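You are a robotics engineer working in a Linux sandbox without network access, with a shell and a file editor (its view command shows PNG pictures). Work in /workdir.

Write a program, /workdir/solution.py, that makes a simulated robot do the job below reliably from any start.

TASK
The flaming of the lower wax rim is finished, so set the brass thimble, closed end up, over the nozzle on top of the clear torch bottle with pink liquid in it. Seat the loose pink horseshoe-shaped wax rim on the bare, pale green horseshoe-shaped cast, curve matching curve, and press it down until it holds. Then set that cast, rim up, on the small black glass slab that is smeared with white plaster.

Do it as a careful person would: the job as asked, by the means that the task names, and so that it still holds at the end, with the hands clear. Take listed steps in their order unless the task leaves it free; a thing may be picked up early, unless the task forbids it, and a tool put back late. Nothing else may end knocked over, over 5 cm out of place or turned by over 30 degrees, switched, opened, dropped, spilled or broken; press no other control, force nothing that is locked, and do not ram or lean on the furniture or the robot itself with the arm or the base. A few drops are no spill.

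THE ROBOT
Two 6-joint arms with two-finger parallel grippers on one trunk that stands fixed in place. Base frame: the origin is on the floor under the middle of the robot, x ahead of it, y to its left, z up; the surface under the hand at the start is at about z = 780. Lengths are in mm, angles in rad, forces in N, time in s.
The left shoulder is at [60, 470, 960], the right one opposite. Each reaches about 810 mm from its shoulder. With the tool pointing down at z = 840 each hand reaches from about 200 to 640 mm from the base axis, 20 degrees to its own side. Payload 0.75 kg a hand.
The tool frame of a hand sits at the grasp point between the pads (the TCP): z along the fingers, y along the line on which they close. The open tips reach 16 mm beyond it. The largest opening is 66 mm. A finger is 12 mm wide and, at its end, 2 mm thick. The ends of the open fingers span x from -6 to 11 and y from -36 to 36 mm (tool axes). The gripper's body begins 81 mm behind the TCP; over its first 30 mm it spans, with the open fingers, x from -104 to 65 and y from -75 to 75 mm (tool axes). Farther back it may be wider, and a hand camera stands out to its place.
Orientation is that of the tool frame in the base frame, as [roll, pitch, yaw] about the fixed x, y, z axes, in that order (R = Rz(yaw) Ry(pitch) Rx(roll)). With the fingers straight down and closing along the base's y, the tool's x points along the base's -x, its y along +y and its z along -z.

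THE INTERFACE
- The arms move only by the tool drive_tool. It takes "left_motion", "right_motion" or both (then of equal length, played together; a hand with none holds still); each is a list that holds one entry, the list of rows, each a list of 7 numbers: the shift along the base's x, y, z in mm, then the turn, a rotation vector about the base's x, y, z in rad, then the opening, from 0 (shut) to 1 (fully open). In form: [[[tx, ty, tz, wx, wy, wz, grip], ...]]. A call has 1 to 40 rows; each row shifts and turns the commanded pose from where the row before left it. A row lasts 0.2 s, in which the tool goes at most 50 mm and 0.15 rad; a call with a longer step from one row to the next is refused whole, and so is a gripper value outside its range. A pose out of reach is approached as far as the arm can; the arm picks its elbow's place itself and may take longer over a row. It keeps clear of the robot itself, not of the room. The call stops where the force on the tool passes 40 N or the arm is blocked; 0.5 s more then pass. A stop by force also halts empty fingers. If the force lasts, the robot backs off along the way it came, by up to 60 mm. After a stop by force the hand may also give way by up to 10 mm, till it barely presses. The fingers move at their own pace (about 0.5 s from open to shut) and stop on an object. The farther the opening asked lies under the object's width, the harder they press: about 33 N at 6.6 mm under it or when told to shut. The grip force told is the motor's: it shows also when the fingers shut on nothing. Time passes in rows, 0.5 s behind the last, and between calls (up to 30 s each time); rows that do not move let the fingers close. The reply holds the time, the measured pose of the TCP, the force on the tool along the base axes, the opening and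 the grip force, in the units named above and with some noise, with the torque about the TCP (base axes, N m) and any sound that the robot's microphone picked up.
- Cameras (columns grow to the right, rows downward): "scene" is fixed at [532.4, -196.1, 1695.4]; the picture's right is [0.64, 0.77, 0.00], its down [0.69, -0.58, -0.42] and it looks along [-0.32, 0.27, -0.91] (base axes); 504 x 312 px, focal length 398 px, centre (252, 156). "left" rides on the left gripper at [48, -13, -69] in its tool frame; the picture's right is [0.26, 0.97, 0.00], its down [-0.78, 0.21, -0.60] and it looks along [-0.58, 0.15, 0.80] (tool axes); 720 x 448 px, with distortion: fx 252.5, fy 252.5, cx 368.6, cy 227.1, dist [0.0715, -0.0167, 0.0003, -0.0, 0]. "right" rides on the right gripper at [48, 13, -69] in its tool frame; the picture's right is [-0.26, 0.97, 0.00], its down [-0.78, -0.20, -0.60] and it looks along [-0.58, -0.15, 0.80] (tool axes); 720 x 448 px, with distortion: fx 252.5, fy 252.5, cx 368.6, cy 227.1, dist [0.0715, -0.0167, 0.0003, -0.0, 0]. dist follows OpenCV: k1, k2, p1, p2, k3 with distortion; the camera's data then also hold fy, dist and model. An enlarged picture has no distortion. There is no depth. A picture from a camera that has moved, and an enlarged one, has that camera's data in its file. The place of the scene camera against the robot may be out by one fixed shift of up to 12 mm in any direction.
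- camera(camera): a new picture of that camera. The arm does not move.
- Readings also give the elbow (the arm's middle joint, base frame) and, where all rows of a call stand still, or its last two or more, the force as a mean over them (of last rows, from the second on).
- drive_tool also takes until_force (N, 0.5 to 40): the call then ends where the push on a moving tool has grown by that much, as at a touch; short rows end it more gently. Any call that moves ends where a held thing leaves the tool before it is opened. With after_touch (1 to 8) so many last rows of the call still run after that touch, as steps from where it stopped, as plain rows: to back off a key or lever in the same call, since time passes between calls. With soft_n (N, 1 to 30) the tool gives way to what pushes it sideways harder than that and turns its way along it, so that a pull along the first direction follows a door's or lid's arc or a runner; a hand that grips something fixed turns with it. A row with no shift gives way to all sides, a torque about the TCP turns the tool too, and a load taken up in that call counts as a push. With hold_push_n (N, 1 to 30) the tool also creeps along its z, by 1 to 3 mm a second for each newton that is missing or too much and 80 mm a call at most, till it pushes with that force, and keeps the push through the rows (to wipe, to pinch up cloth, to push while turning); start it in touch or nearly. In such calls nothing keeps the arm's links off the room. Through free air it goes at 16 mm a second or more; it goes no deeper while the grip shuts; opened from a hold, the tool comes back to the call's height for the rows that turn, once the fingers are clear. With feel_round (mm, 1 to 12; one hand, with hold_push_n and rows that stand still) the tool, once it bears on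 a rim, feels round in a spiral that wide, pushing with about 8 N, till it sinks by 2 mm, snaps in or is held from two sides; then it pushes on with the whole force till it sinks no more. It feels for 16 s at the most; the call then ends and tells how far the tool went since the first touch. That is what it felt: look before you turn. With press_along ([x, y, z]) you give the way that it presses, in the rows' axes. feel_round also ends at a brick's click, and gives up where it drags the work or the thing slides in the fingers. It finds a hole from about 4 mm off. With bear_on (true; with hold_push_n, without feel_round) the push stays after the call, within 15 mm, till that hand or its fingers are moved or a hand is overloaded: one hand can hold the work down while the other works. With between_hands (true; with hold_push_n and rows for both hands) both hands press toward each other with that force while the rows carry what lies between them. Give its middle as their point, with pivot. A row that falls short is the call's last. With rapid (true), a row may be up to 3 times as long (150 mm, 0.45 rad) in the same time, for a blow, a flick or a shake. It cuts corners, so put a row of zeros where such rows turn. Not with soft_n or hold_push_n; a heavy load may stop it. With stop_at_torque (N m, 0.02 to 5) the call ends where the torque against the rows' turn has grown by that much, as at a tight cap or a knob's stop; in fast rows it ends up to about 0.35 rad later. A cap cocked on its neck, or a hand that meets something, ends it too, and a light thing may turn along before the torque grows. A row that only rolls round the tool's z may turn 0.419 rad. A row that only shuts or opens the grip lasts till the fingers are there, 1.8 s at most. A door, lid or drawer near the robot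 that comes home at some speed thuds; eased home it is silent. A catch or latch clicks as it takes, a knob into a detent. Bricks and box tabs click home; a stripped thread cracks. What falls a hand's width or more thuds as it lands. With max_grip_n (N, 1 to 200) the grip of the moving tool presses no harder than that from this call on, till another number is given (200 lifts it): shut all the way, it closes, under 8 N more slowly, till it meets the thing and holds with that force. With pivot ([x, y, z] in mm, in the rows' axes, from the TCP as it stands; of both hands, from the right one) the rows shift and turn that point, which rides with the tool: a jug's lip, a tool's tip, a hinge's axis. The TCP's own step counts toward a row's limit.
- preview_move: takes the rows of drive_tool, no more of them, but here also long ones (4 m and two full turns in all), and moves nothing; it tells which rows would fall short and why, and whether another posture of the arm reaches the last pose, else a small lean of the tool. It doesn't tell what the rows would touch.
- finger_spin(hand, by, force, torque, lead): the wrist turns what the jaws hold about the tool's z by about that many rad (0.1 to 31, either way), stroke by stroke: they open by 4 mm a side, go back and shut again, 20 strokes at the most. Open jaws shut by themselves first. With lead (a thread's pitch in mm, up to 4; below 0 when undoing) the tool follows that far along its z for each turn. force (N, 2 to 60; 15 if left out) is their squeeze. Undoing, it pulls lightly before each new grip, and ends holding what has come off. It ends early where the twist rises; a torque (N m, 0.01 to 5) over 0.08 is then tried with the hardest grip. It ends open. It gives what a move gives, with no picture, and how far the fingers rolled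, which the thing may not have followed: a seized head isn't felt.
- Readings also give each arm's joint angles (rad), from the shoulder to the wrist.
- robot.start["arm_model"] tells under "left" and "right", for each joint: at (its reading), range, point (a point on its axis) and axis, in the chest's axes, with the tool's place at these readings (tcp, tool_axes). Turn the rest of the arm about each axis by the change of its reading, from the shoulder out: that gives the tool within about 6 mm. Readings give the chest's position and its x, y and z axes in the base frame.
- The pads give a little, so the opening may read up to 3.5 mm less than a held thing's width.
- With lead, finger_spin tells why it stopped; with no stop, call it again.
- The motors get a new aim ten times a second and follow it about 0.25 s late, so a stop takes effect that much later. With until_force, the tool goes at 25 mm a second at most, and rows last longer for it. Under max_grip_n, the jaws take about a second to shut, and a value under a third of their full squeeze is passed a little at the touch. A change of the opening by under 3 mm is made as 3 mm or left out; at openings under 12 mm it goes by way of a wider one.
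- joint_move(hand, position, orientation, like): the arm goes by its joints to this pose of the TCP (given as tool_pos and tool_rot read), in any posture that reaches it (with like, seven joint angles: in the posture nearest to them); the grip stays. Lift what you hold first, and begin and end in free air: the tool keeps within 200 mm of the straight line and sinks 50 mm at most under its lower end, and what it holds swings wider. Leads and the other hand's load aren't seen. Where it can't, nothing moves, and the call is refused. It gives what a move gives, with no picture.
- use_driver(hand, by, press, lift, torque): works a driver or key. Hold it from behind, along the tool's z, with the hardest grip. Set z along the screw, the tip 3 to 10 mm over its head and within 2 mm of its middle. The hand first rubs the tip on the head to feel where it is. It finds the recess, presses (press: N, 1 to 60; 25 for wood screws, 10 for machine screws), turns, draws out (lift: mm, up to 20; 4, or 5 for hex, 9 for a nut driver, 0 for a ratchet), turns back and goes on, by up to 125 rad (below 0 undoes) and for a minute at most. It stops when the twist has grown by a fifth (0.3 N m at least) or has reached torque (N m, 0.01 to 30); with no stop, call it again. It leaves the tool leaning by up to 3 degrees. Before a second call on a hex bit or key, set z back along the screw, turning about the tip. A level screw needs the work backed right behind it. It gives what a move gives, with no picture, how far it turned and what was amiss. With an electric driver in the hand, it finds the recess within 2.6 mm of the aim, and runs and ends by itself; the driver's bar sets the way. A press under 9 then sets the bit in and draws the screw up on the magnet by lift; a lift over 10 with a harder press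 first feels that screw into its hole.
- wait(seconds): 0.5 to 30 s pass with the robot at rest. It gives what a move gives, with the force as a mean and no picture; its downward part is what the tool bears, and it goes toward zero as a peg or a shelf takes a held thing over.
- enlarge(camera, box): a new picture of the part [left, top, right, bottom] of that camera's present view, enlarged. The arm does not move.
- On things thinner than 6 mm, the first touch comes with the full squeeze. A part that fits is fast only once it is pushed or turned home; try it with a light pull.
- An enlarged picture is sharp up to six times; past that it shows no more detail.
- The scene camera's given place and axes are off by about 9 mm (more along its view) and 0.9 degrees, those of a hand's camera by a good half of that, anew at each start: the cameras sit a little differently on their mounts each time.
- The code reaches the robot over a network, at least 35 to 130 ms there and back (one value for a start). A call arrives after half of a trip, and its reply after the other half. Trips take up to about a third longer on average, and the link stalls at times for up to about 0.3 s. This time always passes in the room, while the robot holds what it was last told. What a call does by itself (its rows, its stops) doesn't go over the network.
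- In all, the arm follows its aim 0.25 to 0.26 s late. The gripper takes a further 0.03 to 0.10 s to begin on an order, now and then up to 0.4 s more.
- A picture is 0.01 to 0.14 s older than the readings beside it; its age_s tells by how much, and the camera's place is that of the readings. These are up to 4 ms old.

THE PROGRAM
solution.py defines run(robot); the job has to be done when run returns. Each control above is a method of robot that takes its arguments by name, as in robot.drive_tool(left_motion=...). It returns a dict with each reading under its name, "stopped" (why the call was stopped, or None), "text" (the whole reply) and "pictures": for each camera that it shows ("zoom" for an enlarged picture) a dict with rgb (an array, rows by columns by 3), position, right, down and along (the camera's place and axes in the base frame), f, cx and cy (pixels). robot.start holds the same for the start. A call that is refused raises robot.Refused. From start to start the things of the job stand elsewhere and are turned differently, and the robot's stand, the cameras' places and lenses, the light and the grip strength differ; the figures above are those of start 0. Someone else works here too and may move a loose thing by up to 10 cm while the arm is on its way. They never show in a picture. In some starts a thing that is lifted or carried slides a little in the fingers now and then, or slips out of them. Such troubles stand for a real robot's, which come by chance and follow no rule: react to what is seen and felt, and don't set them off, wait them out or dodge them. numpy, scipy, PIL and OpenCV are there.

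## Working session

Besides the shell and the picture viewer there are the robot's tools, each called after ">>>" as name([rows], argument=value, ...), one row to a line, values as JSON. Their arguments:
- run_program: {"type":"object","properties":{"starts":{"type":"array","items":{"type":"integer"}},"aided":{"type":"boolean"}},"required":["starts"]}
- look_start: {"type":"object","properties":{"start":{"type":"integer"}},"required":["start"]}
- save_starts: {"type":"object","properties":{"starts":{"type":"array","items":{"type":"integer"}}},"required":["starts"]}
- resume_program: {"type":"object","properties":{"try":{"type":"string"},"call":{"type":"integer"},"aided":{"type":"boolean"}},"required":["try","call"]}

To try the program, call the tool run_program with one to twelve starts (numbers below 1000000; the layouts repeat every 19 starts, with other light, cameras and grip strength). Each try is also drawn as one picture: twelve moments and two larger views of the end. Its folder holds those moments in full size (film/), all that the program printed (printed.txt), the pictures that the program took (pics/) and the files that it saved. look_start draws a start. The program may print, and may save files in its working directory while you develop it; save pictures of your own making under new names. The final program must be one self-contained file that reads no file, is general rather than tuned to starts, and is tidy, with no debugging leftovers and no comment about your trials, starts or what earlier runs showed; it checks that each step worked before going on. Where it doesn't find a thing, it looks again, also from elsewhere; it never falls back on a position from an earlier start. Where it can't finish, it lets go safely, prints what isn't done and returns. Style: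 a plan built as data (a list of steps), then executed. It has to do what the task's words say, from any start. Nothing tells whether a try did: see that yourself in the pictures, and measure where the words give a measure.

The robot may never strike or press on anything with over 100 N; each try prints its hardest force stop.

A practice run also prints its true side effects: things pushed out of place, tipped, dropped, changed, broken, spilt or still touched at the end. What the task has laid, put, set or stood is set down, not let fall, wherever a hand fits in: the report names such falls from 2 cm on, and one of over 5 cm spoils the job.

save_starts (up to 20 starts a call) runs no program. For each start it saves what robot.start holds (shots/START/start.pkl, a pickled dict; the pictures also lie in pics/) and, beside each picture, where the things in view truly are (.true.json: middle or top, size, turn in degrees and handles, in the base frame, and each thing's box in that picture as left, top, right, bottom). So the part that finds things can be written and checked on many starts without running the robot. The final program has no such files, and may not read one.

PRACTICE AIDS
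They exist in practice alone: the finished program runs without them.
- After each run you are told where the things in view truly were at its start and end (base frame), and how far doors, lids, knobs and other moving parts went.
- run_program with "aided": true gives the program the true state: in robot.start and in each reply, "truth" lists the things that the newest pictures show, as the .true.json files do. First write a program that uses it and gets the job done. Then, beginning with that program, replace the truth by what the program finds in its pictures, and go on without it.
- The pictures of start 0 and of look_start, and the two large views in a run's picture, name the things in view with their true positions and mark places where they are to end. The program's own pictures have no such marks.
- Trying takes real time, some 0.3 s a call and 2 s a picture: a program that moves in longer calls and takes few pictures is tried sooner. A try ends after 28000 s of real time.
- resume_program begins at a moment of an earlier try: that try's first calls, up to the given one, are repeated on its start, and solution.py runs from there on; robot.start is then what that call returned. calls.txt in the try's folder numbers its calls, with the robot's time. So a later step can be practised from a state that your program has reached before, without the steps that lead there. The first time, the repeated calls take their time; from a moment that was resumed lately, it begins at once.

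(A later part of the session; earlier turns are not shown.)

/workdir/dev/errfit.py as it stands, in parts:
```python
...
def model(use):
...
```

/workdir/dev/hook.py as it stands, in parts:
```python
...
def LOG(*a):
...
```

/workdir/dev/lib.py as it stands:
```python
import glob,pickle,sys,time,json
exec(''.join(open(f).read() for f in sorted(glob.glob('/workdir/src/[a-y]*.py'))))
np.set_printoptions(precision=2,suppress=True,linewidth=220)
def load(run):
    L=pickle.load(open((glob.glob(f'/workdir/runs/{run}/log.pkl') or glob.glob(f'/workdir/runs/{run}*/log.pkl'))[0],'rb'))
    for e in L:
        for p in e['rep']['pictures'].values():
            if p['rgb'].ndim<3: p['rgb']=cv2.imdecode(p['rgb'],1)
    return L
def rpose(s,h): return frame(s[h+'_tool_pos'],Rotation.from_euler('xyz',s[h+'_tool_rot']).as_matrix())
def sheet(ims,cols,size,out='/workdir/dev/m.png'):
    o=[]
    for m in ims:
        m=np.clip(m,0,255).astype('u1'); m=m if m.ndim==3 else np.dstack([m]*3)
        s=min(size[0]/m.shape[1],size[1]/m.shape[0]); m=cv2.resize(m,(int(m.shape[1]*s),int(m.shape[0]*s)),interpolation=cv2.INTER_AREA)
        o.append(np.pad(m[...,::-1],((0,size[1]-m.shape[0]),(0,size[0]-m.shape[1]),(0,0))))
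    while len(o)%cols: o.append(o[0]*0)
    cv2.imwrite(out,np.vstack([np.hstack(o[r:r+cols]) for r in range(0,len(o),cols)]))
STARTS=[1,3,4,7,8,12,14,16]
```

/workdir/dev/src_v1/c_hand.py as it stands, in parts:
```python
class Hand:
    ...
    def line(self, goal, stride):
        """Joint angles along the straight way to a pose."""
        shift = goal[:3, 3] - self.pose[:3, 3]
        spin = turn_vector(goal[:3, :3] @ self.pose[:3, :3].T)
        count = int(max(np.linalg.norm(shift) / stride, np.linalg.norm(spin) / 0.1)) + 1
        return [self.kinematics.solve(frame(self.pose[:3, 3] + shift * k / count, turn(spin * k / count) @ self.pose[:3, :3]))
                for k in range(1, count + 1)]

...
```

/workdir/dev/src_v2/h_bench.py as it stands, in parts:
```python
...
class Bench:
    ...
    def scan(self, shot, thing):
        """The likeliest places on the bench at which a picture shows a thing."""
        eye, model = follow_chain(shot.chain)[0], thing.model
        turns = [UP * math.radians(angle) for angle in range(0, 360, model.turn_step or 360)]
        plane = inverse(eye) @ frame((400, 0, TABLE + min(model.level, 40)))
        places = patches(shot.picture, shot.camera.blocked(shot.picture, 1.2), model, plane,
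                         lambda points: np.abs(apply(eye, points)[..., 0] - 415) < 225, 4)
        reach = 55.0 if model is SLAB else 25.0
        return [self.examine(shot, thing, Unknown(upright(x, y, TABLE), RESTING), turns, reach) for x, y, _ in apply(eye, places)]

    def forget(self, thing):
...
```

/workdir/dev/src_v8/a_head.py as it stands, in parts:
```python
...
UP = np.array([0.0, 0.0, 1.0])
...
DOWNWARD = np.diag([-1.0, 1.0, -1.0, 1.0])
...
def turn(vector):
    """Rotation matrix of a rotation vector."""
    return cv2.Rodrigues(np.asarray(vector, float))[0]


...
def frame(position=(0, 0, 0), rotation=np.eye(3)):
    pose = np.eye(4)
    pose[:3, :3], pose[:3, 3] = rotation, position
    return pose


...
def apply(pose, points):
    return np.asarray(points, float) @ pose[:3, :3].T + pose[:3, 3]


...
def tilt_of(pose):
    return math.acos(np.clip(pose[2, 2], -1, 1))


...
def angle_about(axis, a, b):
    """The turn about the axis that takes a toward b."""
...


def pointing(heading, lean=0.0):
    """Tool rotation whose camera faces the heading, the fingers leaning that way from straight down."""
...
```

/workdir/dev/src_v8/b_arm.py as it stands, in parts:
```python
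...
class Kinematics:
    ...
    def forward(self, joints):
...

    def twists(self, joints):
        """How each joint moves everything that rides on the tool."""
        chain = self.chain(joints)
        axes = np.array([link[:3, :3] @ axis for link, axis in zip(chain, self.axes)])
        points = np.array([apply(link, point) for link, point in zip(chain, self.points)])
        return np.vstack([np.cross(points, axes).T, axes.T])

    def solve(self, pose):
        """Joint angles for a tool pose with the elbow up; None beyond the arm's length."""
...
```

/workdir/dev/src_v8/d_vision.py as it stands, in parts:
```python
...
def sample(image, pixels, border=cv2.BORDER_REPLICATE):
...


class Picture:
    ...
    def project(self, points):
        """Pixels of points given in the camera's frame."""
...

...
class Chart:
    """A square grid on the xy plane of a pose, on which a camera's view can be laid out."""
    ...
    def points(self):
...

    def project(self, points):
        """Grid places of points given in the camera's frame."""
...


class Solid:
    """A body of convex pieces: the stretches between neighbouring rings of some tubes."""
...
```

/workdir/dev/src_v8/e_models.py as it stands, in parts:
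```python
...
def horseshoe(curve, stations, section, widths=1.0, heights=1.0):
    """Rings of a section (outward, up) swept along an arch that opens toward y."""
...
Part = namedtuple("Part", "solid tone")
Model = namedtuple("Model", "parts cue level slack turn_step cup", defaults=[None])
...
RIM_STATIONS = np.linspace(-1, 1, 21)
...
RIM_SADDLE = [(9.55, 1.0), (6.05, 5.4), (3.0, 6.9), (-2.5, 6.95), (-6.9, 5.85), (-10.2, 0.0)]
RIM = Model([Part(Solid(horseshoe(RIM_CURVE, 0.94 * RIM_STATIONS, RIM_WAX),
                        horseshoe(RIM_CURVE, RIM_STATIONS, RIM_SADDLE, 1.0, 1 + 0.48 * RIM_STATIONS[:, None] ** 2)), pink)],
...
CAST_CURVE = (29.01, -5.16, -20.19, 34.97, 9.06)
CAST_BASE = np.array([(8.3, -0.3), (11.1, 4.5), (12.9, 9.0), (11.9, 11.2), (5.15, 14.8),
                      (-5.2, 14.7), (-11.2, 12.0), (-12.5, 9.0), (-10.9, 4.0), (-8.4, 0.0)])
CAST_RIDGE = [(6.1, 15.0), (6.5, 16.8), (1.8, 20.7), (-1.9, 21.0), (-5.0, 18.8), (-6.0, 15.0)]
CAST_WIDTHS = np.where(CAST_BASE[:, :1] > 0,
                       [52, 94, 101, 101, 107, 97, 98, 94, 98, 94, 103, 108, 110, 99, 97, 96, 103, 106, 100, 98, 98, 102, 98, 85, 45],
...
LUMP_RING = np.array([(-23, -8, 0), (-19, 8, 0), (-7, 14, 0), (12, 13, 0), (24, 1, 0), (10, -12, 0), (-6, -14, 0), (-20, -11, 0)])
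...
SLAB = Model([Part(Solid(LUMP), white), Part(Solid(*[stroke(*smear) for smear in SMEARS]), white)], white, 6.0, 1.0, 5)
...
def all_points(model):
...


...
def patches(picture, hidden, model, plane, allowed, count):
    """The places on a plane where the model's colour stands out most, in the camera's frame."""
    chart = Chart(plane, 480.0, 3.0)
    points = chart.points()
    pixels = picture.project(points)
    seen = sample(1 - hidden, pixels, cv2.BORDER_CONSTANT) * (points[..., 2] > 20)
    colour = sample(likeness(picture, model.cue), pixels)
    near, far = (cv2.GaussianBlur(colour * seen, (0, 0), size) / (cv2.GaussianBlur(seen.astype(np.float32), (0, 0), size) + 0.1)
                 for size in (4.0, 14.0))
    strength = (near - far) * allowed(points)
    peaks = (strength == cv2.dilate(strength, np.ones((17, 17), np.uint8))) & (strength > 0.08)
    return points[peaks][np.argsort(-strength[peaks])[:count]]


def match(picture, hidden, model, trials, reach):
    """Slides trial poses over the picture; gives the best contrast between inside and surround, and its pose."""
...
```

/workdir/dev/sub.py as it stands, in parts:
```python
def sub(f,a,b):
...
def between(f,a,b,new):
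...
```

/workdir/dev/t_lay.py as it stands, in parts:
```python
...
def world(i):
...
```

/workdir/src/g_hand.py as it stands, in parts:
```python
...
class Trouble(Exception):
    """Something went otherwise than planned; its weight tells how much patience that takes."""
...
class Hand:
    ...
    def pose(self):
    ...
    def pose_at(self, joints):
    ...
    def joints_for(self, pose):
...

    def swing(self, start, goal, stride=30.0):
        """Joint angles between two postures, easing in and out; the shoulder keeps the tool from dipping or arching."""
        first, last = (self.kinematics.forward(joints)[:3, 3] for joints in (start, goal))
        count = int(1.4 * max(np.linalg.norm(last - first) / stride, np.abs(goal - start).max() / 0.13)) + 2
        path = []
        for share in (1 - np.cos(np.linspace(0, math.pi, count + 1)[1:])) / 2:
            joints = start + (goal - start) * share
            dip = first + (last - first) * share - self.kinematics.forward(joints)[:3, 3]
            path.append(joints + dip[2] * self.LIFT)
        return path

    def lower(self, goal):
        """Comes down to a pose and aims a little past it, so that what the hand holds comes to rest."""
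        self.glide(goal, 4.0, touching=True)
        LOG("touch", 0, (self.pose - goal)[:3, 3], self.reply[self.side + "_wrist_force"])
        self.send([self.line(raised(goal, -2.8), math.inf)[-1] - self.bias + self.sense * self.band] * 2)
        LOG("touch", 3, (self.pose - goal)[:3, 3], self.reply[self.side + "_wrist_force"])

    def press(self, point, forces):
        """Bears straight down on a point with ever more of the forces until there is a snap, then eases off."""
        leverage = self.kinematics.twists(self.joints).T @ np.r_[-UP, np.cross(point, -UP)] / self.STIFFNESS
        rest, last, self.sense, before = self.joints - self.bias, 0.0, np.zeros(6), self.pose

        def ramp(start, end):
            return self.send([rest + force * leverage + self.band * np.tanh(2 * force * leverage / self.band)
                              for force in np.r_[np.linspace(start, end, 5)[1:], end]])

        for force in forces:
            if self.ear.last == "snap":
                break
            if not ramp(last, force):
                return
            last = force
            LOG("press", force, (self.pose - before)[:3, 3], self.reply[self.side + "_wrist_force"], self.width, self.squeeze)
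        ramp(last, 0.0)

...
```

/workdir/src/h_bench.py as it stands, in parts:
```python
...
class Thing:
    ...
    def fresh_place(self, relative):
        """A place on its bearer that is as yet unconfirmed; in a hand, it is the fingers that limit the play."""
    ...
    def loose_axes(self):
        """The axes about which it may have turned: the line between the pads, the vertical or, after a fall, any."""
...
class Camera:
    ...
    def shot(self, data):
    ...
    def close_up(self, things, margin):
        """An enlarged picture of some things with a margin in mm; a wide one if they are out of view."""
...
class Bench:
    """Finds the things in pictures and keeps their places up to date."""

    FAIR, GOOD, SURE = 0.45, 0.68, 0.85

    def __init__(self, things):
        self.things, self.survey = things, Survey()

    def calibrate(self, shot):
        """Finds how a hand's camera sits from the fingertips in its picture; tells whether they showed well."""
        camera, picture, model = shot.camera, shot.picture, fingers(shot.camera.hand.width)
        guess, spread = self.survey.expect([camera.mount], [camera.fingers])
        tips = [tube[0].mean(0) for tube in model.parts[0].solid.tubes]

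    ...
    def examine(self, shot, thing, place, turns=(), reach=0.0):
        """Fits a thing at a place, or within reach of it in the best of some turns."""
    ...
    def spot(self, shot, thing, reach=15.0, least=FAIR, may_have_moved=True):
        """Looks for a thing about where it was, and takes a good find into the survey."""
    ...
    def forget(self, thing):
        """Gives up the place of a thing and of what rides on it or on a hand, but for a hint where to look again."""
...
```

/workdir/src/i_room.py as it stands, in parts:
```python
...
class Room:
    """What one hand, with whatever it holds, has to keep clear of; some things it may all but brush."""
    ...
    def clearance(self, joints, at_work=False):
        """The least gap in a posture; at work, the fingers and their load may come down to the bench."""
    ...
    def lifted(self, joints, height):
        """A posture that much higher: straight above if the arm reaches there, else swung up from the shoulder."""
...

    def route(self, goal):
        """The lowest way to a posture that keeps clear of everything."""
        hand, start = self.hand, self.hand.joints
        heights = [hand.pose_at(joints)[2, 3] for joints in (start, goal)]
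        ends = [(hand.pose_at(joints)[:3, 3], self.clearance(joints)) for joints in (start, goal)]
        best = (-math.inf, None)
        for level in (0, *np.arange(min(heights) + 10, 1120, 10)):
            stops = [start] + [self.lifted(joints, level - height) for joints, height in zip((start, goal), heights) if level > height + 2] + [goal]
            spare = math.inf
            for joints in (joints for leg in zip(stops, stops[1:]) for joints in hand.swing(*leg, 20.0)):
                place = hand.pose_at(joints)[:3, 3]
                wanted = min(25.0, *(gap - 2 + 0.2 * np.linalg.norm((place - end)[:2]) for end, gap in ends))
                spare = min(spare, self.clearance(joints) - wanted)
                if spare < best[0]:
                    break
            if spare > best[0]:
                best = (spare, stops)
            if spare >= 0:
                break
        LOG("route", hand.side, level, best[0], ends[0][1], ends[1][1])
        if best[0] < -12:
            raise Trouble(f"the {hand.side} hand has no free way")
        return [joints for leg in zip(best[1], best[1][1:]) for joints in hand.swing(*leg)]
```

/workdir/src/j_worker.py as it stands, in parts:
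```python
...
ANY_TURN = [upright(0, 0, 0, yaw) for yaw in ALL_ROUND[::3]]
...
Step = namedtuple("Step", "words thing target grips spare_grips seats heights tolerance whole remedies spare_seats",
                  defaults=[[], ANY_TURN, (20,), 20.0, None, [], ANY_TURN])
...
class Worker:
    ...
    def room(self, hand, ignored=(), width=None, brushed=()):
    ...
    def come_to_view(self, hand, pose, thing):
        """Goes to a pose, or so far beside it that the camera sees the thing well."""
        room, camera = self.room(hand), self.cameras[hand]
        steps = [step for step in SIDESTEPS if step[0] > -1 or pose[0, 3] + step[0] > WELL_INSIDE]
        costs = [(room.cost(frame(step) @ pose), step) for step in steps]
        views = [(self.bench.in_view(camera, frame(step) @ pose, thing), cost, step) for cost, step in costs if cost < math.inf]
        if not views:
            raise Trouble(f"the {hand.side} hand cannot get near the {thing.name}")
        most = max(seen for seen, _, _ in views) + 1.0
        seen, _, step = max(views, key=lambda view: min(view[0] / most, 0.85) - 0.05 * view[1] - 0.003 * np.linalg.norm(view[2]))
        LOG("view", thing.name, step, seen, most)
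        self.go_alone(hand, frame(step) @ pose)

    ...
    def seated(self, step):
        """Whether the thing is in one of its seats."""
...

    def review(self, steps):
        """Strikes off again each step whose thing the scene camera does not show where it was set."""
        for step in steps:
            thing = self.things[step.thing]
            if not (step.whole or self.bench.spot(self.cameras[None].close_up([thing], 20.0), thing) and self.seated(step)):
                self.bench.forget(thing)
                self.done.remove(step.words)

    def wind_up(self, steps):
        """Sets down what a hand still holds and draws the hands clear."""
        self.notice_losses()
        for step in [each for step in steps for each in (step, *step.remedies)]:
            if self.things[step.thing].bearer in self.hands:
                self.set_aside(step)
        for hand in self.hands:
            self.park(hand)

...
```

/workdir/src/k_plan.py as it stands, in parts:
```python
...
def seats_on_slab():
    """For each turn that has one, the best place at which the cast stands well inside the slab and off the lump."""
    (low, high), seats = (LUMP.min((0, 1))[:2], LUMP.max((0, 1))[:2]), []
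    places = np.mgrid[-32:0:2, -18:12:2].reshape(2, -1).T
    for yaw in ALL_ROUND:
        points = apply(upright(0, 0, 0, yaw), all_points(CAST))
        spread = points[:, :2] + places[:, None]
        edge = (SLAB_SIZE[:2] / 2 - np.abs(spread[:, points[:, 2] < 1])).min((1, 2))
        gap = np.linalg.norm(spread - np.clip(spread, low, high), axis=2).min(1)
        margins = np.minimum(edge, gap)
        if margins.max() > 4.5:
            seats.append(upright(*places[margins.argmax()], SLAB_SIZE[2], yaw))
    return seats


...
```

View /tmp/a.png

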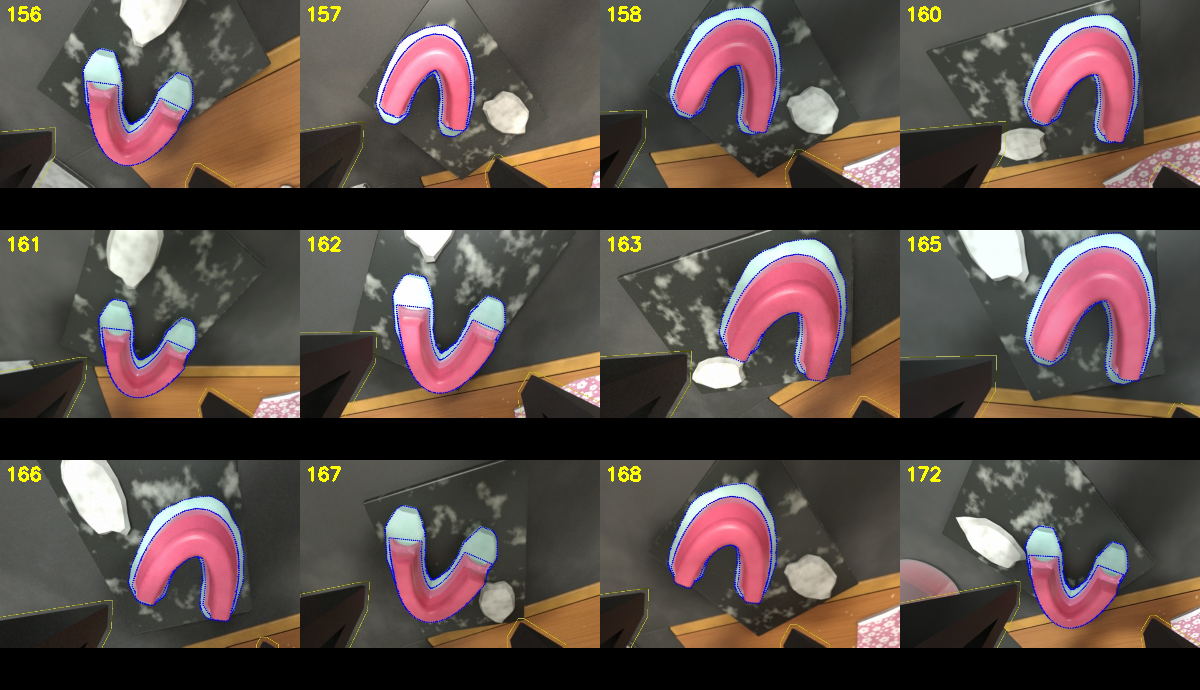

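```bash
cd /workdir && f(){ grep -v "follow\|candidate" runs/$1/dev.txt | awk -F'[][]' -v a=$2 -v b=$3 '$2>=a && $2<=b' | sed 's/con 0.00 ag.... *. len//; s/  */ /g' | cut -c1-170; echo; }; f 040_start166 27 31; f 040_start166 80 95; f 040_start160 19 22; f 040_start156 13 19; f 040_start163 57 66; grep -i slab runs/040_start163/dev.txt | head -12 | cut -c1-150; grep -c "candidate" runs/040_start*/dev.txt | head -0; for d in runs/040_*; do echo -n "$(basename $d): "; grep "candidate" $d/dev.txt | awk -F'[][]' '$2>6' | awk '{print $3}' | uniq | tr '\n' ' '; echo; done
```

```text
[27] accept v028 torch right merit 0.99 486 sur 1.98 at [ 444.1 -170. 843. ] yaw 2.2 tilt 0.2
[27] accept v029 thimble right merit 1.00 189 sur 0.15 at [ 443.2 -170.9 925.6] yaw 32.5 tilt 1.1 rel [ -0.3 -0.8 128.5] miss [-0.5 0. 0.1 -0.3 0.2 -0. ]
[27] rel [ -0.3 -0.8 128.5 0.1 -1. 30.1]
[27] grasp 0.31 ('left', 66.0, array([ 18. , -0.2, -54.1]))
[27] view rim [0. 0. 0.] 512.03 532.90
[27] route right 0 9.47 33.54 100.00
[28] route left 0 28.59 100.00 53.59
[30] accept v030 rim left merit 1.00 402 sur 1.45 at [393. 17.7 790.6] yaw -90.3 tilt 0.0

[80] accept v064 slab left merit 0.97 484 sur 1.29 at [495.7 127.8 782.2] yaw 172.3 tilt 0.1
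[80] accept v065 cast with the rim left merit 0.99 769 sur 0.28 at [509.9 141.9 796.9] yaw -127.8 tilt 0.4 rel [-12.2 -15.9 6.7] miss [ 0.3 -0.2 0.6 -0.6 -0.2 -0.2]
[80] rel [-12.2 -15.9 6.7 -0.2 -0.5 59.5]
[80] route left 0 10.54 34.98 100.00
[82] accept v066 thimble scene merit 1.00 con 0.80 ag 1.00 len 193 sur 7.82 at [ 438. -170.4 925.4] yaw 32.8 tilt 7.6 rel [ -4.9 -4.7 128.5] miss [-5.9 -1.1 0.1 -2.2 8.2 
[83] accept v067 cast with the rim scene merit 0.91 717 sur 1.75 at [510.1 141.7 796.2] yaw -127.9 tilt 0.3 rel [-12.6 -15.6 5.9] miss [ 0.4 0.3 -0.1 -0.3 -0.2 -0.2]
[87] accept v068 upturned thimble scene merit 0.85 153 sur 0.25 at [ 439.2 -168.6 925.5] yaw -5.1 tilt 0.0
[87] reject v069 upturned thimble left merit 0.00 0
[87] accept v070 upturned thimble right merit 0.81 con 0.85 ag 0.81 len 189 sur 1.99 at [ 438.3 -168.9 925.6] yaw -6.1 tilt 0.0
[87] route right 0 37.52 100.00 62.52
[89] accept v071 upturned thimble right merit 1.00 175 sur 0.83 at [ 438.3 -169. 925.5] yaw -6.6 tilt 0.0
[89] ends True 0.24
[89] grasp 0.52 ('right', 66.0, array([ 4.5, 3.6, -56.7]))
[89] view thimble [0. 0. 0.] 200.27 225.90
[89] route right 0 23.21 50.91 48.21
[91] accept v072 thimble right merit 1.00 192 sur 0.06 at [ 438.8 -168.5 925.8] yaw -6.3 tilt 0.4
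[91] accept v073 torch right merit 0.99 575 sur 1.53 at [ 440.5 -167.4 842.9] yaw 2.5 tilt 0.1
[91] route right 0 23.67 48.33 100.00

[19] accept v021 thimble right merit 1.00 82 sur 0.23 at [ 334.4 -263.4 822.6] yaw 0.4 tilt 0.7 rel [ 6.2 -0.1 23.4] miss [ 0.1 0.2 -0. -0.6 0.2 -0.1]
[19] view torch [0. 0. 0.] 623.63 712.71
[19] route right 1118.96 -4.95 25.46 24.14
[21] accept v022 thimble right merit 0.84 85 sur 0.60 at [ 393.4 -205.4 968.4] yaw -72.3 tilt 1.8 rel [ 6.2 -0.2 23.5] miss [ 0.2 0.3 -0. -0.2 -0.1 -0. ]
[21] accept v023 torch right merit 0.97 609 sur 1.32 at [ 401. -212.5 842.7] yaw 0.3 tilt 0.2

[13] width 28.40 25.40
[15] accept v019 thimble right merit 1.00 99 sur 0.19 at [ 385.1 -138.4 819.3] yaw 5.7 tilt 0.2 rel [ 6.3 -0.1 24. ] miss [ 0.1 -0.1 -0.3 -0.2 -0.1 0.1]
[15] view torch [0. 0. 0.] 769.78 824.37
[15] route right 986.93 2.00 22.30 23.88
[17] accept v020 thimble right merit 0.96 110 sur 9.75 at [445.8 -57. 968.3] yaw 42.0 tilt 0.5 rel [ 7.7 0.1 25.1] miss [-0.9 0.2 -1.6 0.4 0.1 -0.3]
[17] accept v021 torch right merit 0.98 642 sur 1.27 at [445.3 -55.5 842.8] yaw -2.7 tilt 0.2
[19] accept v022 thimble right merit 0.96 114 sur 0.44 at [445.2 -53.8 965.6] yaw 42.1 tilt 0.7 rel [ 7.6 0.1 25.1] miss [-0.8 0.2 -1.5 0.3 -0.5 -0.3]
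[19] accept v023 torch right merit 0.98 633 sur 0.76 at [445.3 -55.5 842.9] yaw -2.5 tilt 0.2
[19] align [ 1.6 -1.3 0.4 -0.1 0.5 -0.4]

[58] accept v045 cast left merit 1.00 278 sur 0.69 at [421.1 217.2 790.6] yaw 176.5 tilt 0.0
[58] accept v046 rim left merit 0.98 440 sur 0.33 at [421.5 220.4 804.3] yaw 177.1 tilt 0.8 rel [-0.2 -3.4 13.8] miss [ 0. -0.3 0.6 -1. 0.1 0.3]
[58] rel [-0.2 -3.4 13.8 -0.8 0. 0.6]
[62] accept v047 slab left merit 0.98 549 sur 0.33 at [486.3 59.7 782.5] yaw -120.2 tilt 0.0
[62] reject v048 slab right merit 0.39 con 0.02 ag 0.57 len 31
[62] accept v049 slab scene merit 0.95 784 sur 2.04 at [485.7 60.2 782.5] yaw -120.5 tilt 0.0
[62] grasp 0.17 ('left', 66.0, array([ -1.1, -17.9, -54.1]))
[62] view cast with the rim [0. 0. 0.] 926.72 927.72
[62] route left 0 17.58 38.96 53.37
[64] accept v050 cast with the rim left merit 0.97 743 sur 0.45 at [421.7 217.8 790.6] yaw 176.6 tilt 0.1
[66] accept v051 cast with the rim left merit 0.97 716 sur 0.85 at [421.4 217.8 790.7] yaw 176.6 tilt 0.0
[66] align [-0.3 -0.3 2.2 0.2 -0.1 -0. ]

[4] candidate slab scene 0.04 0.31 [505.  -19.5]
[4] candidate slab right 0.02 0.23 [547.2 -96.4]
[4] candidate slab right 0.02 0.23 [547.  -97.6]
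[61] candidate slab left 0.56 0.97 [487.2  58.2]
[62] accept v047 slab left merit 0.98 con 0.00 ag 0.98 len 549 sur 0.33 at [486.3  59.7 782.5] yaw -120.2 tilt 0.0
[62] reject v048 slab right merit 0.39 con 0.02 ag 0.57 len 31
[62] accept v049 slab scene merit 0.95 con 0.00 ag 0.95 len 784 sur 2.04 at [485.7  60.2 782.5] yaw -120.5 tilt 0.0
[71] view slab [21.2 21.2  0. ] 396.05 485.28
[73] accept v055 slab left merit 0.97 con 0.00 ag 0.97 len 387 sur 2.17 at [485.2  60.3 782.4] yaw -120.3 tilt 0.1
[75] accept v057 slab left merit 0.96 con 0.00 ag 0.96 len 254 sur 1.59 at [485.3  60.2 782.4] yaw -120.1 tilt 0.1
[77] accept v059 slab left merit 0.94 con 0.00 ag 0.94 len 298 sur 1.13 at [485.3  60.2 782.4] yaw -120.1 tilt 0.1
[80] accept v061 slab left merit 0.93 con 0.00 ag 0.93 len 313 sur 1.07 at [485.4  60.2 782.3] yaw -120.0 tilt 0.1
040_start156: 
040_start157: 
040_start158: cast 
040_start160: 
040_start161: 
040_start162: upturned 
040_start163: slab 
040_start165: 
040_start166: upturned 
040_start167: 
040_start168: thimble rim 
040_start172: 
```

```bash
cd /workdir/dev && python3 - <<'E'
from sub import *
between('i_room.py','    def route(self, goal):',None,'''    def route(self, goal):
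        """The lowest way to a posture that keeps clear of everything; near its ends, as clear as they are."""
        hand, start = self.hand, self.hand.joints
        heights = [hand.pose_at(joints)[2, 3] for joints in (start, goal)]
        ends = [(hand.pose_at(joints)[:3, 3], self.clearance(joints)) for joints in (start, goal)]
        least, best = math.inf, None
        for level in (0, *np.arange(min(heights) + 10, 1120, 10)):
            above = [self.lifted(joints, level - height) for joints, height in zip((start, goal), heights) if level > height + 2]
            legs, lack = list(zip([start, *above], [*above, goal])), 0.0
            for joints in (joints for leg in legs for joints in hand.swing(*leg, 20.0)):
                place = hand.pose_at(joints)[:3, 3]
                wanted = min(25.0, *(gap - 2 + 0.2 * np.linalg.norm((place - end)[:2]) for end, gap in ends))
                lack = max(lack, wanted - self.clearance(joints))
                if lack > least - 1:
                    break
            else:
                least, best = lack, legs
            if least < 1:
                break
        LOG("route", hand.side, max(hand.pose_at(leg[0])[2, 3] for leg in best), -least or 0, ends[0][1], ends[1][1])
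        if least > 12:
            raise Trouble(f"the {hand.side} hand has no free way")
        return [joints for leg in best for joints in hand.swing(*leg)]
''')
between('j_worker.py','    def review(self, steps):','    def wind_up','''    def review(self, steps):
        """Strikes off again each step whose thing the scene camera does not show where it was set."""
        for step in (each for each in steps if not each.whole):
            thing = self.things[step.thing]
            if not self.bench.spot(self.cameras[None].close_up([thing], 20.0), thing):
                self.bench.forget(thing)
            if not (thing.place and self.seated(step)):
                self.done.remove(step.words)

''')
sub('g_hand.py','''        rest, last, self.sense, before = self.joints - self.bias, 0.0, np.zeros(6), self.pose
''','''        rest, last, self.sense = self.joints - self.bias, 0.0, np.zeros(6)
''')
sub('g_hand.py','(self.pose - before)[:3, 3]','self.pose[:3, 3]')
sub('j_worker.py','''        seen, _, step = max(views, key=lambda view: min(view[0] / most, 0.85) - 0.05 * view[1] - 0.003 * np.linalg.norm(view[2]))
        LOG("view", thing.name, step, seen, most)
''','''        *_, step = max(views, key=lambda view: min(view[0] / most, 0.85) - 0.05 * view[1] - 0.003 * np.linalg.norm(view[2]))
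        LOG("view", thing.name, step, most)
''')
E
cd /workdir; cat src/[a-y]*.py | grep -v '^ *LOG(' | awk '{ if (length($0)>120) n++; if (length($0)>130) m++ } END {print n, m}'; python3 -m pyflakes --version; python3 -m pycodestyle --version; python3 -m black --version; python3 --version
```

```text
25 6
Python 3.13.15
python3.13: No module named pyflakes
python3.13: No module named pycodestyle
python3.13: No module named black
```

```bash
cd /workdir; for f in src/[a-y]*.py; do grep -nv '^ *LOG(' $f | awk -v f=$(basename $f) '{ i=index($0,":"); if (length($0)-i>120) print f":"$0 }'; done
```

```text
e_models.py:17:    return middle[:, None] + outward[:, None] * (widths * section[:, 0])[..., None] + UP * (heights * section[:, 1])[..., None]
e_models.py:82:               Part(Solid(lathe([(24, 0), (26.7, 4.4), (27.1, 35), (27.2, 65), (27, 89), (23.3, 104), (15, 112)])), blush)],
e_models.py:90:                        horseshoe(RIM_CURVE, RIM_STATIONS, RIM_SADDLE, 1.0, 1 + 0.48 * RIM_STATIONS[:, None] ** 2)), pink)],
e_models.py:98:                       [52, 94, 101, 101, 107, 97, 98, 94, 98, 94, 103, 108, 110, 99, 97, 96, 103, 106, 100, 98, 98, 102, 98, 85, 45],
e_models.py:99:                       [54, 88, 94, 99, 96, 98, 100, 105, 109, 106, 100, 101, 100, 100, 100, 105, 108, 103, 103, 93, 93, 95, 100, 89, 52]).T / 100
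e_models.py:105:LUMP_RING = np.array([(-23, -8, 0), (-19, 8, 0), (-7, 14, 0), (12, 13, 0), (24, 1, 0), (10, -12, 0), (-6, -14, 0), (-20, -11, 0)])
e_models.py:118:    return model._replace(parts=[Part(Solid(*[apply(pose, tube) for tube in part.solid.tubes]), part.tone) for part in model.parts])
e_models.py:156:    near, far = (cv2.GaussianBlur(colour * seen, (0, 0), size) / (cv2.GaussianBlur(seen.astype(np.float32), (0, 0), size) + 0.1)
e_models.py:166:    radius = np.abs(Chart(plane, 0, 1.0).project(np.vstack([apply(trial, all_points(model)) for trial in trials]))).max()
f_survey.py:59:    effects = {unknown: into @ (moves_thing.get(unknown, 0) - moves_eye.get(unknown, 0)) for unknown in {**moves_eye, **moves_thing}}
f_survey.py:78:        return pose, slopes @ self.covariance[np.ix_(at, at)] @ slopes.T + sum(part @ part.T for part in fresh) + 1e-8 * np.eye(6)
h_bench.py:159:            contrast, pose = match(shot.picture, hidden, thing.model, [guess @ frame(rotation=turn(by)) for by in turns], reach)
h_bench.py:173:            turns = [UP * 0] + [axis * angle * sign for axis in thing.loose_axes() for angle in (0.1, 0.2, 0.33, 0.5) for sign in (-1, 1)]
h_bench.py:196:        finds = [self.examine(shot, thing, thing.fresh_place(pose), turns, 55.0 if model is SLAB else 25.0) for pose in poses]
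i_room.py:26:                boxes.append([(part.min(0), part.max(0)) for part in np.array_split(points[np.argsort(points[:, 0])], 5)])
i_room.py:86:            above = [self.lifted(joints, level - height) for joints, height in zip((start, goal), heights) if level > height + 2]
j_worker.py:6:# their opening beforehand, the width and the force with which they then hold it, and a cost for how poor a hold that is.
j_worker.py:60:        return Room(hand, width or hand.width, [thing for thing in self.bench.things if thing not in ignored], (), brushed)
j_worker.py:88:        views = [(self.bench.in_view(camera, frame(step) @ pose, thing), cost, step) for cost, step in costs if cost < math.inf]
j_worker.py:92:        *_, step = max(views, key=lambda view: min(view[0] / most, 0.85) - 0.05 * view[1] - 0.003 * np.linalg.norm(view[2]))
j_worker.py:197:        taken = np.vstack([apply(other.pose, other.bulk) for other in self.bench.things if other.place and other is not thing])
k_plan.py:36:    """The step that takes the tumbled thimble aslant by its middle and tips it so far that it settles on its next face."""
k_plan.py:39:    aslant = [from_above._replace(holds=ways[:1], leans=(-0.6, -0.52, -0.68)), from_above._replace(holds=ways[1:], leans=(0.72, 0.62, 0.82))]
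k_plan.py:42:    return Step(words, thing, "bench", aslant, [from_above], [each @ tipped for each in ANY_TURN], spare_seats=ANY_TURN[2::4])
k_plan.py:53:    facing_ends, facing_bend = ([(middle, angle_about(UP, np.eye(3)[0], outer - middle) + side * math.copysign(1, middle[0]))
```

```bash
cd /workdir; cat dev/t_route.py | head -50; cat dev/t_mc.py; cat dev/replay.py | head -40
```

```text
from t_lay import *
logs=[]; lib.LOG=lambda *a: logs.append(a)
for i in range(19):
    w=world(i); o=[]
    for h in w.hands: h.joints=h.joints_for(frame((230, 330 * h.sign, 1050), pointing(-0.6 * h.sign)))
    for k,st in enumerate(plan()):
        if k==0:
            T={}
            for f in glob.glob(f'/workdir/shots/{i}/pics/*.true.json'):
                d=json.load(open(f)); T.update({t['name']:t for t in (d if isinstance(d,list) else d['things'])})
            t=T.get(NM['thimble'])
            if not t: continue
            w.things['thimble'].assume(upright(*(t.get('centre') or t['middle'])[:2],TABLE))
        if st.thing in LATER_MODELS: w.things['cast with the rim'].assume(w.things['cast'].pose); w.things['cast'].place=w.things['rim'].place=None
        h,g,gr=w.best_grasp(st); t=w.things[st.thing]
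        if h is None: o.append('aside'); continue
        keep=h.joints; h.joints=h.joints_for(t.pose@gr); t.assume(t.pose,h); h.joints=h.joints_for(raised(h.pose,20)); h.grip=0; h.width=g.width
        _,seat=w.best_seat(w.room(h,[w.things[st.target]]),st,gr)
        t0=time.time(); path=Room(h,h.width,w.bench.things,[x for x in w.hands if x is not h]).route(h.joints_for(raised(w.things[st.target].pose@seat@gr,st.heights[0]+12)))
        l=[x for x in logs if x[0]=='route'][-1]; o.append(f'{l[2]:4.0f} top {max(h.pose_at(j)[2,3] for j in path):.0f} sp {l[3]:3.0f} g {l[4]:2.0f} {l[5]:2.0f} {time.time()-t0:.1f}s')
        h.joints=keep; h.grip=1; h.width=66; t.assume(w.things[st.target].pose@seat)
    print(i,' | '.join(o))
from t_lay import *
rng=np.random.default_rng(1); w=world(10); w.things['thimble'].assume(raised(upright(420,-60,TABLE),128.5)); w.things['torch'].assume(upright(420,-60,TABLE))
st=plan()[1]; t=w.things['rim']; res=[]
while len(res)<50:
    r,a=rng.uniform(58,115),rng.uniform(0,6.28); p=upright(420+r*math.cos(a),-60+r*math.sin(a),TABLE,rng.uniform(0,6.28))
    if p[0,3]>500 or np.linalg.norm(apply(p,t.bulk)[:,:2]-[420,-60],axis=1).min()<32: continue
    t.assume(p); res.append((round(r),tell(w,w.on_free_bench(Step('',st.thing,'bench',st.grips+st.spare_grips)))))
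print('; '.join(f'{r}:{x[2:9] if x else "-"}' for r,x in sorted(res,key=lambda e:e[0])))
t.assume(upright(381,22,TABLE,math.radians(-79))); w.things['torch'].assume(upright(441,-11,TABLE)); w.things['thimble'].assume(upright(441,-11,TABLE+128.5))
print(tell(w,w.on_free_bench(Step('',st.thing,'bench',st.grips+st.spare_grips))))
from lib import *
import lib
from t_det import draw,NAMES
VERB=False
def LOG(*a):
    if VERB: print(*[round(float(x),2) if isinstance(x,(float,np.floating)) else x for x in a])
lib.LOG=LOG
class Fake:
    def __init__(s,start): s.start=start
def replay(run,ims=None,quiet=False):
    L=load(run); rb=Fake(L[0]['rep'])
    hands={s:Hand(rb,s) for s in ('left','right')}; bodies={s:Body(h) for s,h in hands.items()}
    cams={n:Camera(rb,n,bodies.get(n)) for n in ('scene','left','right')}
    things={v[0]:Thing(k,v[1]) for k,v in NAMES.items()}; B=Bench(list(things.values()))
    rec=[]
    add=B.survey.add
    cur={}
    def add2(c,t,f): add(c,t,f); rec.append((cur['shot'],cur.get('thing'),t,f,cur.get('hidden'),cur.get('truth')))
    B.survey.add=add2
    hid=B.hidden
    def hid2(*a): cur['hidden']=hid(*a); return cur['hidden']
    B.hidden=hid2
    truth={t['name']:t for t in rb.start['truth']}
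    shots={n:c.shot(rb.start['pictures'][n]) for n,c in cams.items()}
    for s in hands: cur.update(shot=shots[s],thing=None,hidden=None); B.calibrate(shots[s])
    for tn,t in things.items():
        finds=sorted([(B.scan(sh,t),sh) for sh in shots.values()],key=lambda a:-a[0].merit)
        cur.update(shot=finds[0][1],thing=t,truth=truth.get(tn))
        if not B.accept(finds[0][1],t,finds[0][0]): print('NOT FOUND',t.name); continue
        for f,sh in finds[1:]:
            cur.update(shot=sh); B.spot(sh,t,45)
    def err(tn):
        P=things[tn].pose; T=truth[tn]
        return np.r_[P[:2,3]-T['centre'][:2],math.degrees(wrapped(yaw_of(P)-math.radians(T['yaw'])))*bool(things[tn].model.turn_step)].round(1)
    if not quiet: print(run,'survey',*[err(tn) for tn in things if things[tn].place])
    for e in L[1:]:
        for h in hands.values():
            if h.side+'_tool_rot' in e['rep']: h.read(e['rep'])
        for t in e['rep'].get('truth',[]): truth[t['name']]=t
        if e['f']=='camera': raw=e
```

```bash
cd /workdir/dev; export OMP_NUM_THREADS=1; cat > t_bulge.py <<'E'
from t_lay import *
w=world(8); h=w.hands[1]
for p,lean,hd in (((334,-263,842),.1,0),((251,-69,842),.1,.5),((470,-19,842),.4,.5),((400,-160,842),.1,0),((523,46,842),.6,.8)):
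  for up in (150,250):
    a=h.joints_for(frame(p,pointing(hd,lean))); 
    if a is None: continue
    b=w.room(h).lifted(a,up); path=h.swing(a,b); P=np.array([h.pose_at(j)[:3,3] for j in path]); print(p,up,np.linalg.norm(P[:,:2]-p[:2],axis=1).round(), np.round([math.degrees(tilt_of(h.pose_at(j)@DOWNWARD)) for j in path]))
E
python3 t_bulge.py
```

```text
[[102, 78], [-78, -102]]
(334, -263, 842) 150 [1. 5. 8. 9. 8. 5. 1. 0.] [6. 6. 6. 6. 6. 6. 6. 6.]
(334, -263, 842) 250 [ 2.  6. 11. 17. 22. 25. 25. 22. 17. 11.  5.  1.  0.] [6. 6. 6. 6. 7. 7. 7. 6. 6. 6. 6. 6. 6.]
(251, -69, 842) 150 [1. 4. 6. 8. 6. 4. 1. 0.] [6. 6. 6. 6. 6. 6. 6. 6.]
(251, -69, 842) 250 [ 1.  5. 10. 15. 20. 22. 22. 20. 15. 10.  5.  1.  0.] [6. 6. 6. 6. 6. 6. 6. 6. 6. 6. 6. 6. 6.]
(470, -19, 842) 150 [1. 4. 6. 7. 6. 4. 1. 0.] [23. 23. 23. 23. 23. 23. 23. 23.]
(470, -19, 842) 250 [ 1.  2.  4.  7.  9. 11. 11. 10.  8.  4.  2.  8. 14. 20. 25. 28. 29.] [23. 24. 25. 27. 29. 31. 34. 36. 39. 42. 45. 47. 49. 51. 53. 53. 54.]
(400, -160, 842) 150 [1. 4. 6. 7. 6. 4. 1. 0.] [6. 6. 6. 6. 6. 6. 6. 6.]
(400, -160, 842) 250 [ 1.  5. 10. 16. 20. 22. 22. 20. 15. 10.  5.  1.  0.] [6. 6. 6. 6. 6. 6. 6. 6. 6. 6. 6. 6. 6.]
(523, 46, 842) 150 [ 1.  2.  5.  7.  9. 10.  9.  8.  5.  3.  1.  0.] [35. 36. 37. 39. 41. 44. 46. 49. 51. 52. 53. 53.]
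(523, 46, 842) 250 [ 0.  2.  4.  6.  8.  9. 10. 10.  8.  4.  0.  6. 13. 20. 27. 33. 38. 41. 42.] [35. 35. 36. 38. 39. 41. 44. 46. 49. 51. 54. 56. 59. 61. 63. 64. 65. 66. 66.]
```

```bash
cd /workdir/dev; export OMP_NUM_THREADS=1; python3 - <<'E'
from sub import *
sub('b_arm.py','''    def twists(self, joints):''','''    def reach(self, joints):
        """How far out from the first joint's axis and how high the tool is."""
        place = self.forward(joints)[:3, 3] - self.points[0]
        return np.array([np.linalg.norm(place[:2]), place[2]])

    def twists(self, joints):''')
between('g_hand.py','    def swing(self','    def lower(self','''    def swing(self, start, goal, stride=30.0):
        """Joint angles between two postures, easing in and out, so that the tool's reach and height change evenly."""
        arm, path, bends = self.kinematics, [], 0.01 * np.eye(6)[1:3]
        length = np.linalg.norm((arm.forward(goal) - arm.forward(start))[:3, 3])
        count = int(1.4 * max(length / stride, np.abs(goal - start).max() / 0.13)) + 2
        first, last = arm.reach(start), arm.reach(goal)
        for share in (1 - np.cos(np.linspace(0, math.pi, count + 1)[1:])) / 2:
            joints = start + (goal - start) * share
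            reach = arm.reach(joints)
            slopes = np.column_stack([arm.reach(joints + bend) - reach for bend in bends])
            path.append(joints + np.linalg.solve(slopes, first + (last - first) * share - reach) @ bends)
        return path

''')
# long lines
sub('e_models.py','''    return middle[:, None] + outward[:, None] * (widths * section[:, 0])[..., None] + UP * (heights * section[:, 1])[..., None]
''','''    out, up = (widths * section[:, 0])[..., None], (heights * section[:, 1])[..., None]
    return middle[:, None] + outward[:, None] * out + UP * up
''')
sub('e_models.py','''(27.2, 65), (27, 89), (23.3, 104), (15, 112)])), blush)],
              blush, 115.0, 0.4, None)''','''(27.2, 65), (27, 89), (23.3, 104), (15, 112)])),
                    blush)], blush, 115.0, 0.4, None)''')
sub('e_models.py','''RIM = Model(''','''RIM_SADDLE_HEIGHTS = 1 + 0.48 * RIM_STATIONS[:, None] ** 2
RIM = Model(''')
sub('e_models.py','''RIM_SADDLE, 1.0, 1 + 0.48 * RIM_STATIONS[:, None] ** 2)), pink)]''','''RIM_SADDLE, heights=RIM_SADDLE_HEIGHTS)), pink)]''')
between('e_models.py','CAST_WIDTHS = ','SLAB_SIZE','''CAST_OUTSIDE = [52, 94, 101, 101, 107, 97, 98, 94, 98, 94, 103, 108, 110,
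                99, 97, 96, 103, 106, 100, 98, 98, 102, 98, 85, 45]
CAST_INSIDE = [54, 88, 94, 99, 96, 98, 100, 105, 109, 106, 100, 101, 100,
               100, 100, 105, 108, 103, 103, 93, 93, 95, 100, 89, 52]
CAST_WIDTHS = np.where(CAST_BASE[:, :1] > 0, CAST_OUTSIDE, CAST_INSIDE).T / 100
CAST_HEIGHTS = np.r_[0.71, np.ones(23), 0.71][:, None]
CAST_STATIONS = np.r_[-1.1, -1.03, RIM_STATIONS, 1.03, 1.1]
CAST = Model([Part(Solid(horseshoe(CAST_CURVE, CAST_STATIONS, CAST_BASE, CAST_WIDTHS, CAST_HEIGHTS),
                         horseshoe(CAST_CURVE, 0.95 * RIM_STATIONS, CAST_RIDGE)), mint)], mint, 11.0, 0.35, 12)

''')
between('e_models.py','LUMP_RING = ','SMEARS','''LUMP_RING = [(-23, -8), (-19, 8), (-7, 14), (12, 13), (24, 1), (10, -12), (-6, -14), (-20, -11)]
LUMP = np.array([[(34 + size * x, 25 + size * y, z) for x, y in LUMP_RING] for size, z in ((1, 5), (1, 8), (0.7, 14))])
''')
sub('e_models.py','''    return model._replace(parts=[Part(Solid(*[apply(pose, tube) for tube in part.solid.tubes]), part.tone) for part in model.parts])
''','''    parts = [Part(Solid(*[apply(pose, tube) for tube in part.solid.tubes]), part.tone) for part in model.parts]
    return model._replace(parts=parts)
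''')
sub('e_models.py','''    seen = sample(1 - hidden, pixels, cv2.BORDER_CONSTANT) * (points[..., 2] > 20)
''','''    seen = sample(1 - hidden, pixels, cv2.BORDER_CONSTANT).astype(np.float32) * (points[..., 2] > 20)
''')
sub('e_models.py','cv2.GaussianBlur(seen.astype(np.float32), (0, 0), size)','cv2.GaussianBlur(seen, (0, 0), size)')
sub('e_models.py','''    radius = np.abs(Chart(plane, 0, 1.0).project(np.vstack([apply(trial, all_points(model)) for trial in trials]))).max()
    step = min(radius, 90.0) / 40
    near = Chart(plane, min(radius, 90.0) + 8, step)
''','''    points = np.vstack([apply(trial, all_points(model)) for trial in trials])
    radius = min(np.abs(Chart(plane, 0, 1.0).project(points)).max(), 90.0)
    step = radius / 40
    near = Chart(plane, radius + 8, step)
''')
sub('f_survey.py','''    effects = {unknown: into @ (moves_thing.get(unknown, 0) - moves_eye.get(unknown, 0)) for unknown in {**moves_eye, **moves_thing}}
''','''    effects = {unknown: into @ (moves_thing.get(unknown, 0) - moves_eye.get(unknown, 0))
               for unknown in {**moves_eye, **moves_thing}}
''')
sub('f_survey.py','''        return pose, slopes @ self.covariance[np.ix_(at, at)] @ slopes.T + sum(part @ part.T for part in fresh) + 1e-8 * np.eye(6)
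''','''        spread = slopes @ self.covariance[np.ix_(at, at)] @ slopes.T + sum(part @ part.T for part in fresh)
        return pose, spread + 1e-8 * np.eye(6)
''')
sub('h_bench.py','''            contrast, pose = match(shot.picture, hidden, thing.model, [guess @ frame(rotation=turn(by)) for by in turns], reach)
''','''            trials = [guess @ frame(rotation=turn(by)) for by in turns]
            contrast, pose = match(shot.picture, hidden, thing.model, trials, reach)
''')
sub('h_bench.py','''            turns = [UP * 0] + [axis * angle * sign for axis in thing.loose_axes() for angle in (0.1, 0.2, 0.33, 0.5) for sign in (-1, 1)]
''','''            turns = [np.zeros(3)] + [axis * angle for axis in thing.loose_axes() for angle in self.SMALL_TURNS]
''')
sub('h_bench.py','''    FAIR, GOOD, SURE = 0.45, 0.68, 0.85
''','''    FAIR, GOOD, SURE = 0.45, 0.68, 0.85
    SMALL_TURNS = (-0.1, 0.1, -0.2, 0.2, -0.33, 0.33, -0.5, 0.5)
''')
sub('h_bench.py','''        finds = [self.examine(shot, thing, thing.fresh_place(pose), turns, 55.0 if model is SLAB else 25.0) for pose in poses]
''','''        reach = 55.0 if model is SLAB else 25.0
        finds = [self.examine(shot, thing, thing.fresh_place(pose), turns, reach) for pose in poses]
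''')
sub('i_room.py','''                boxes.append([(part.min(0), part.max(0)) for part in np.array_split(points[np.argsort(points[:, 0])], 5)])
''','''                slices = np.array_split(points[np.argsort(points[:, 0])], 5)
                boxes.append([(part.min(0), part.max(0)) for part in slices])
''')
sub('i_room.py','''for joints, height in zip((start, goal), heights) if level > height + 2]''','''for joints, height in zip((start, goal), heights)
                     if level > height + 2]''')
sub('j_worker.py','''# their opening beforehand, the width and the force with which they then hold it, and a cost for how poor a hold that is.''','''# their opening beforehand, the width and the force with which they then hold it, and a cost for a poor hold.''')
sub('j_worker.py','''        return Room(hand, width or hand.width, [thing for thing in self.bench.things if thing not in ignored], (), brushed)
''','''        things = [thing for thing in self.bench.things if thing not in ignored]
        return Room(hand, width or hand.width, things, brushed=brushed)
''')
sub('j_worker.py','''thing), cost, step) for cost, step in costs if cost < math.inf]''','''thing), cost, step)
                 for cost, step in costs if cost < math.inf]''')
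sub('j_worker.py','''        *_, step = max(views, key=lambda view: min(view[0] / most, 0.85) - 0.05 * view[1] - 0.003 * np.linalg.norm(view[2]))
''','''        merits = [min(seen / most, 0.85) - 0.05 * cost - 0.003 * np.linalg.norm(step) for seen, cost, step in views]
        _, _, step = views[np.argmax(merits)]
''')
sub('j_worker.py','''        taken = np.vstack([apply(other.pose, other.bulk) for other in self.bench.things if other.place and other is not thing])
''','''        others = [other for other in self.bench.things if other.place and other is not thing]
        taken = np.vstack([apply(other.pose, other.bulk) for other in others])
''')
sub('k_plan.py','''    """The step that takes the tumbled thimble aslant by its middle and tips it so far that it settles on its next face."""''','''    """The step that takes the tumbled thimble aslant and tips it so far that it settles on its next face."""''')
sub('k_plan.py','''leans=(-0.6, -0.52, -0.68)), from_above''','''leans=(-0.6, -0.52, -0.68)),
              from_above''')
sub('k_plan.py','''    return Step(words, thing, "bench", aslant, [from_above], [each @ tipped for each in ANY_TURN], spare_seats=ANY_TURN[2::4])
''','''    seats = [each @ tipped for each in ANY_TURN]
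    return Step(words, thing, "bench", aslant, [from_above], seats, spare_seats=ANY_TURN[2::4])
''')
sub('k_plan.py','''    facing_ends, facing_bend = ([(middle, angle_about(UP, np.eye(3)[0], outer - middle) + side * math.copysign(1, middle[0]))
''','''    facing_ends, facing_bend = ([(middle, angle_about(UP, np.eye(3)[0], outer - middle) + side * np.sign(middle[0]))
''')
E
python3 t_bulge.py | head -5; python3 t_route.py | cut -c1-170;  cat ../src/[a-y]*.py | grep -v '^ *LOG(' | awk 'length($0)>120'
```

```text
[[102, 78], [-78, -102]]
(334, -263, 842) 150 [0. 0. 1. 1. 1. 0. 0. 0.] [6. 6. 6. 6. 6. 6. 6. 6.]
(334, -263, 842) 250 [0. 0. 1. 1. 2. 2. 2. 1. 1. 1. 0. 0. 0.] [6. 6. 6. 6. 6. 6. 6. 6. 6. 6. 6. 6. 6.]
(251, -69, 842) 150 [0. 0. 0. 0. 0. 0. 0. 0.] [6. 6. 6. 6. 6. 6. 6. 6.]
(251, -69, 842) 250 [0. 0. 1. 1. 1. 1. 1. 1. 1. 0. 0. 0. 0.] [6. 6. 5. 5. 5. 5. 5. 5. 5. 5. 6. 6. 6.]
[[102, 78], [-78, -102]]
0  966 top 985 sp  -1 g 20 24 0.5s |  857 top 857 sp   0 g 20 22 0.1s |  869 top 870 sp   0 g 20 25 0.1s
1  985 top 985 sp  -0 g 20 24 0.5s |  866 top 866 sp   0 g 20 22 0.3s |  869 top 870 sp   0 g 20 26 0.1s
2  976 top 985 sp  -1 g 20 25 0.5s |  856 top 856 sp   0 g 20 23 0.2s |  870 top 870 sp   0 g 20 25 0.1s
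3  976 top 985 sp  -1 g 20 25 0.5s |  867 top 867 sp   0 g 20 16 0.1s |  849 top 858 sp  -0 g 20 24 0.1s
4  976 top 985 sp   0 g 20 24 0.4s |  856 top 856 sp   0 g 20 22 0.1s |  869 top 869 sp   0 g 20 23 0.2s
5  986 top 986 sp  -0 g 20 25 0.5s |  857 top 857 sp   0 g 20 24 0.1s |  870 top 870 sp   0 g 20 27 0.1s
6 1020 top 1020 sp   0 g 20 24 0.5s |  856 top 856 sp   0 g 20 22 0.2s |  859 top 859 sp   0 g 20 27 0.1s
7  976 top 985 sp   0 g 20 25 0.3s | aside |  870 top 870 sp   0 g 20 26 0.1s
8  975 top 984 sp  -1 g 20 24 0.3s |  856 top 856 sp   0 g 20 22 0.2s |  850 top 858 sp   0 g 20 28 0.0s
9  966 top 986 sp  -1 g 20 26 0.3s |  856 top 856 sp   0 g 20 22 0.1s |  869 top 869 sp   0 g 20 24 0.1s
10  976 top 986 sp  -1 g 20 26 0.4s |  856 top 857 sp   0 g 20 22 0.1s |  870 top 870 sp   0 g 20 26 0.1s
11  976 top 985 sp  -1 g 20 24 0.4s |  856 top 856 sp   0 g 20 22 0.1s |  849 top 858 sp  -0 g 20 26 0.0s
12  976 top 986 sp   0 g 20 26 0.4s | aside |  869 top 869 sp   0 g 20 25 0.1s
13  986 top 986 sp   0 g 20 25 0.4s |  858 top 858 sp  -1 g 20 17 0.1s |  869 top 869 sp   0 g 20 26 0.1s
14 1058 top 1058 sp   0 g 20 25 0.4s |  856 top 856 sp  -0 g 20 22 0.1s |  849 top 858 sp  -0 g 20 25 0.0s
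15  996 top 996 sp   0 g 20 25 0.8s |  865 top 865 sp   0 g 20 20 0.3s |  850 top 858 sp  -1 g 20 26 0.1s
16  986 top 986 sp  -0 g 20 24 0.7s |  856 top 856 sp  -0 g 20 22 0.1s |  849 top 858 sp   0 g 20 25 0.1s
17  996 top 996 sp   0 g 20 25 0.5s |  856 top 856 sp   0 g 20 22 0.1s |  869 top 869 sp   0 g 20 23 0.1s
18  976 top 985 sp  -1 g 20 25 0.4s |  856 top 856 sp   0 g 20 23 0.1s |  850 top 859 sp   0 g 20 24 0.0s
```

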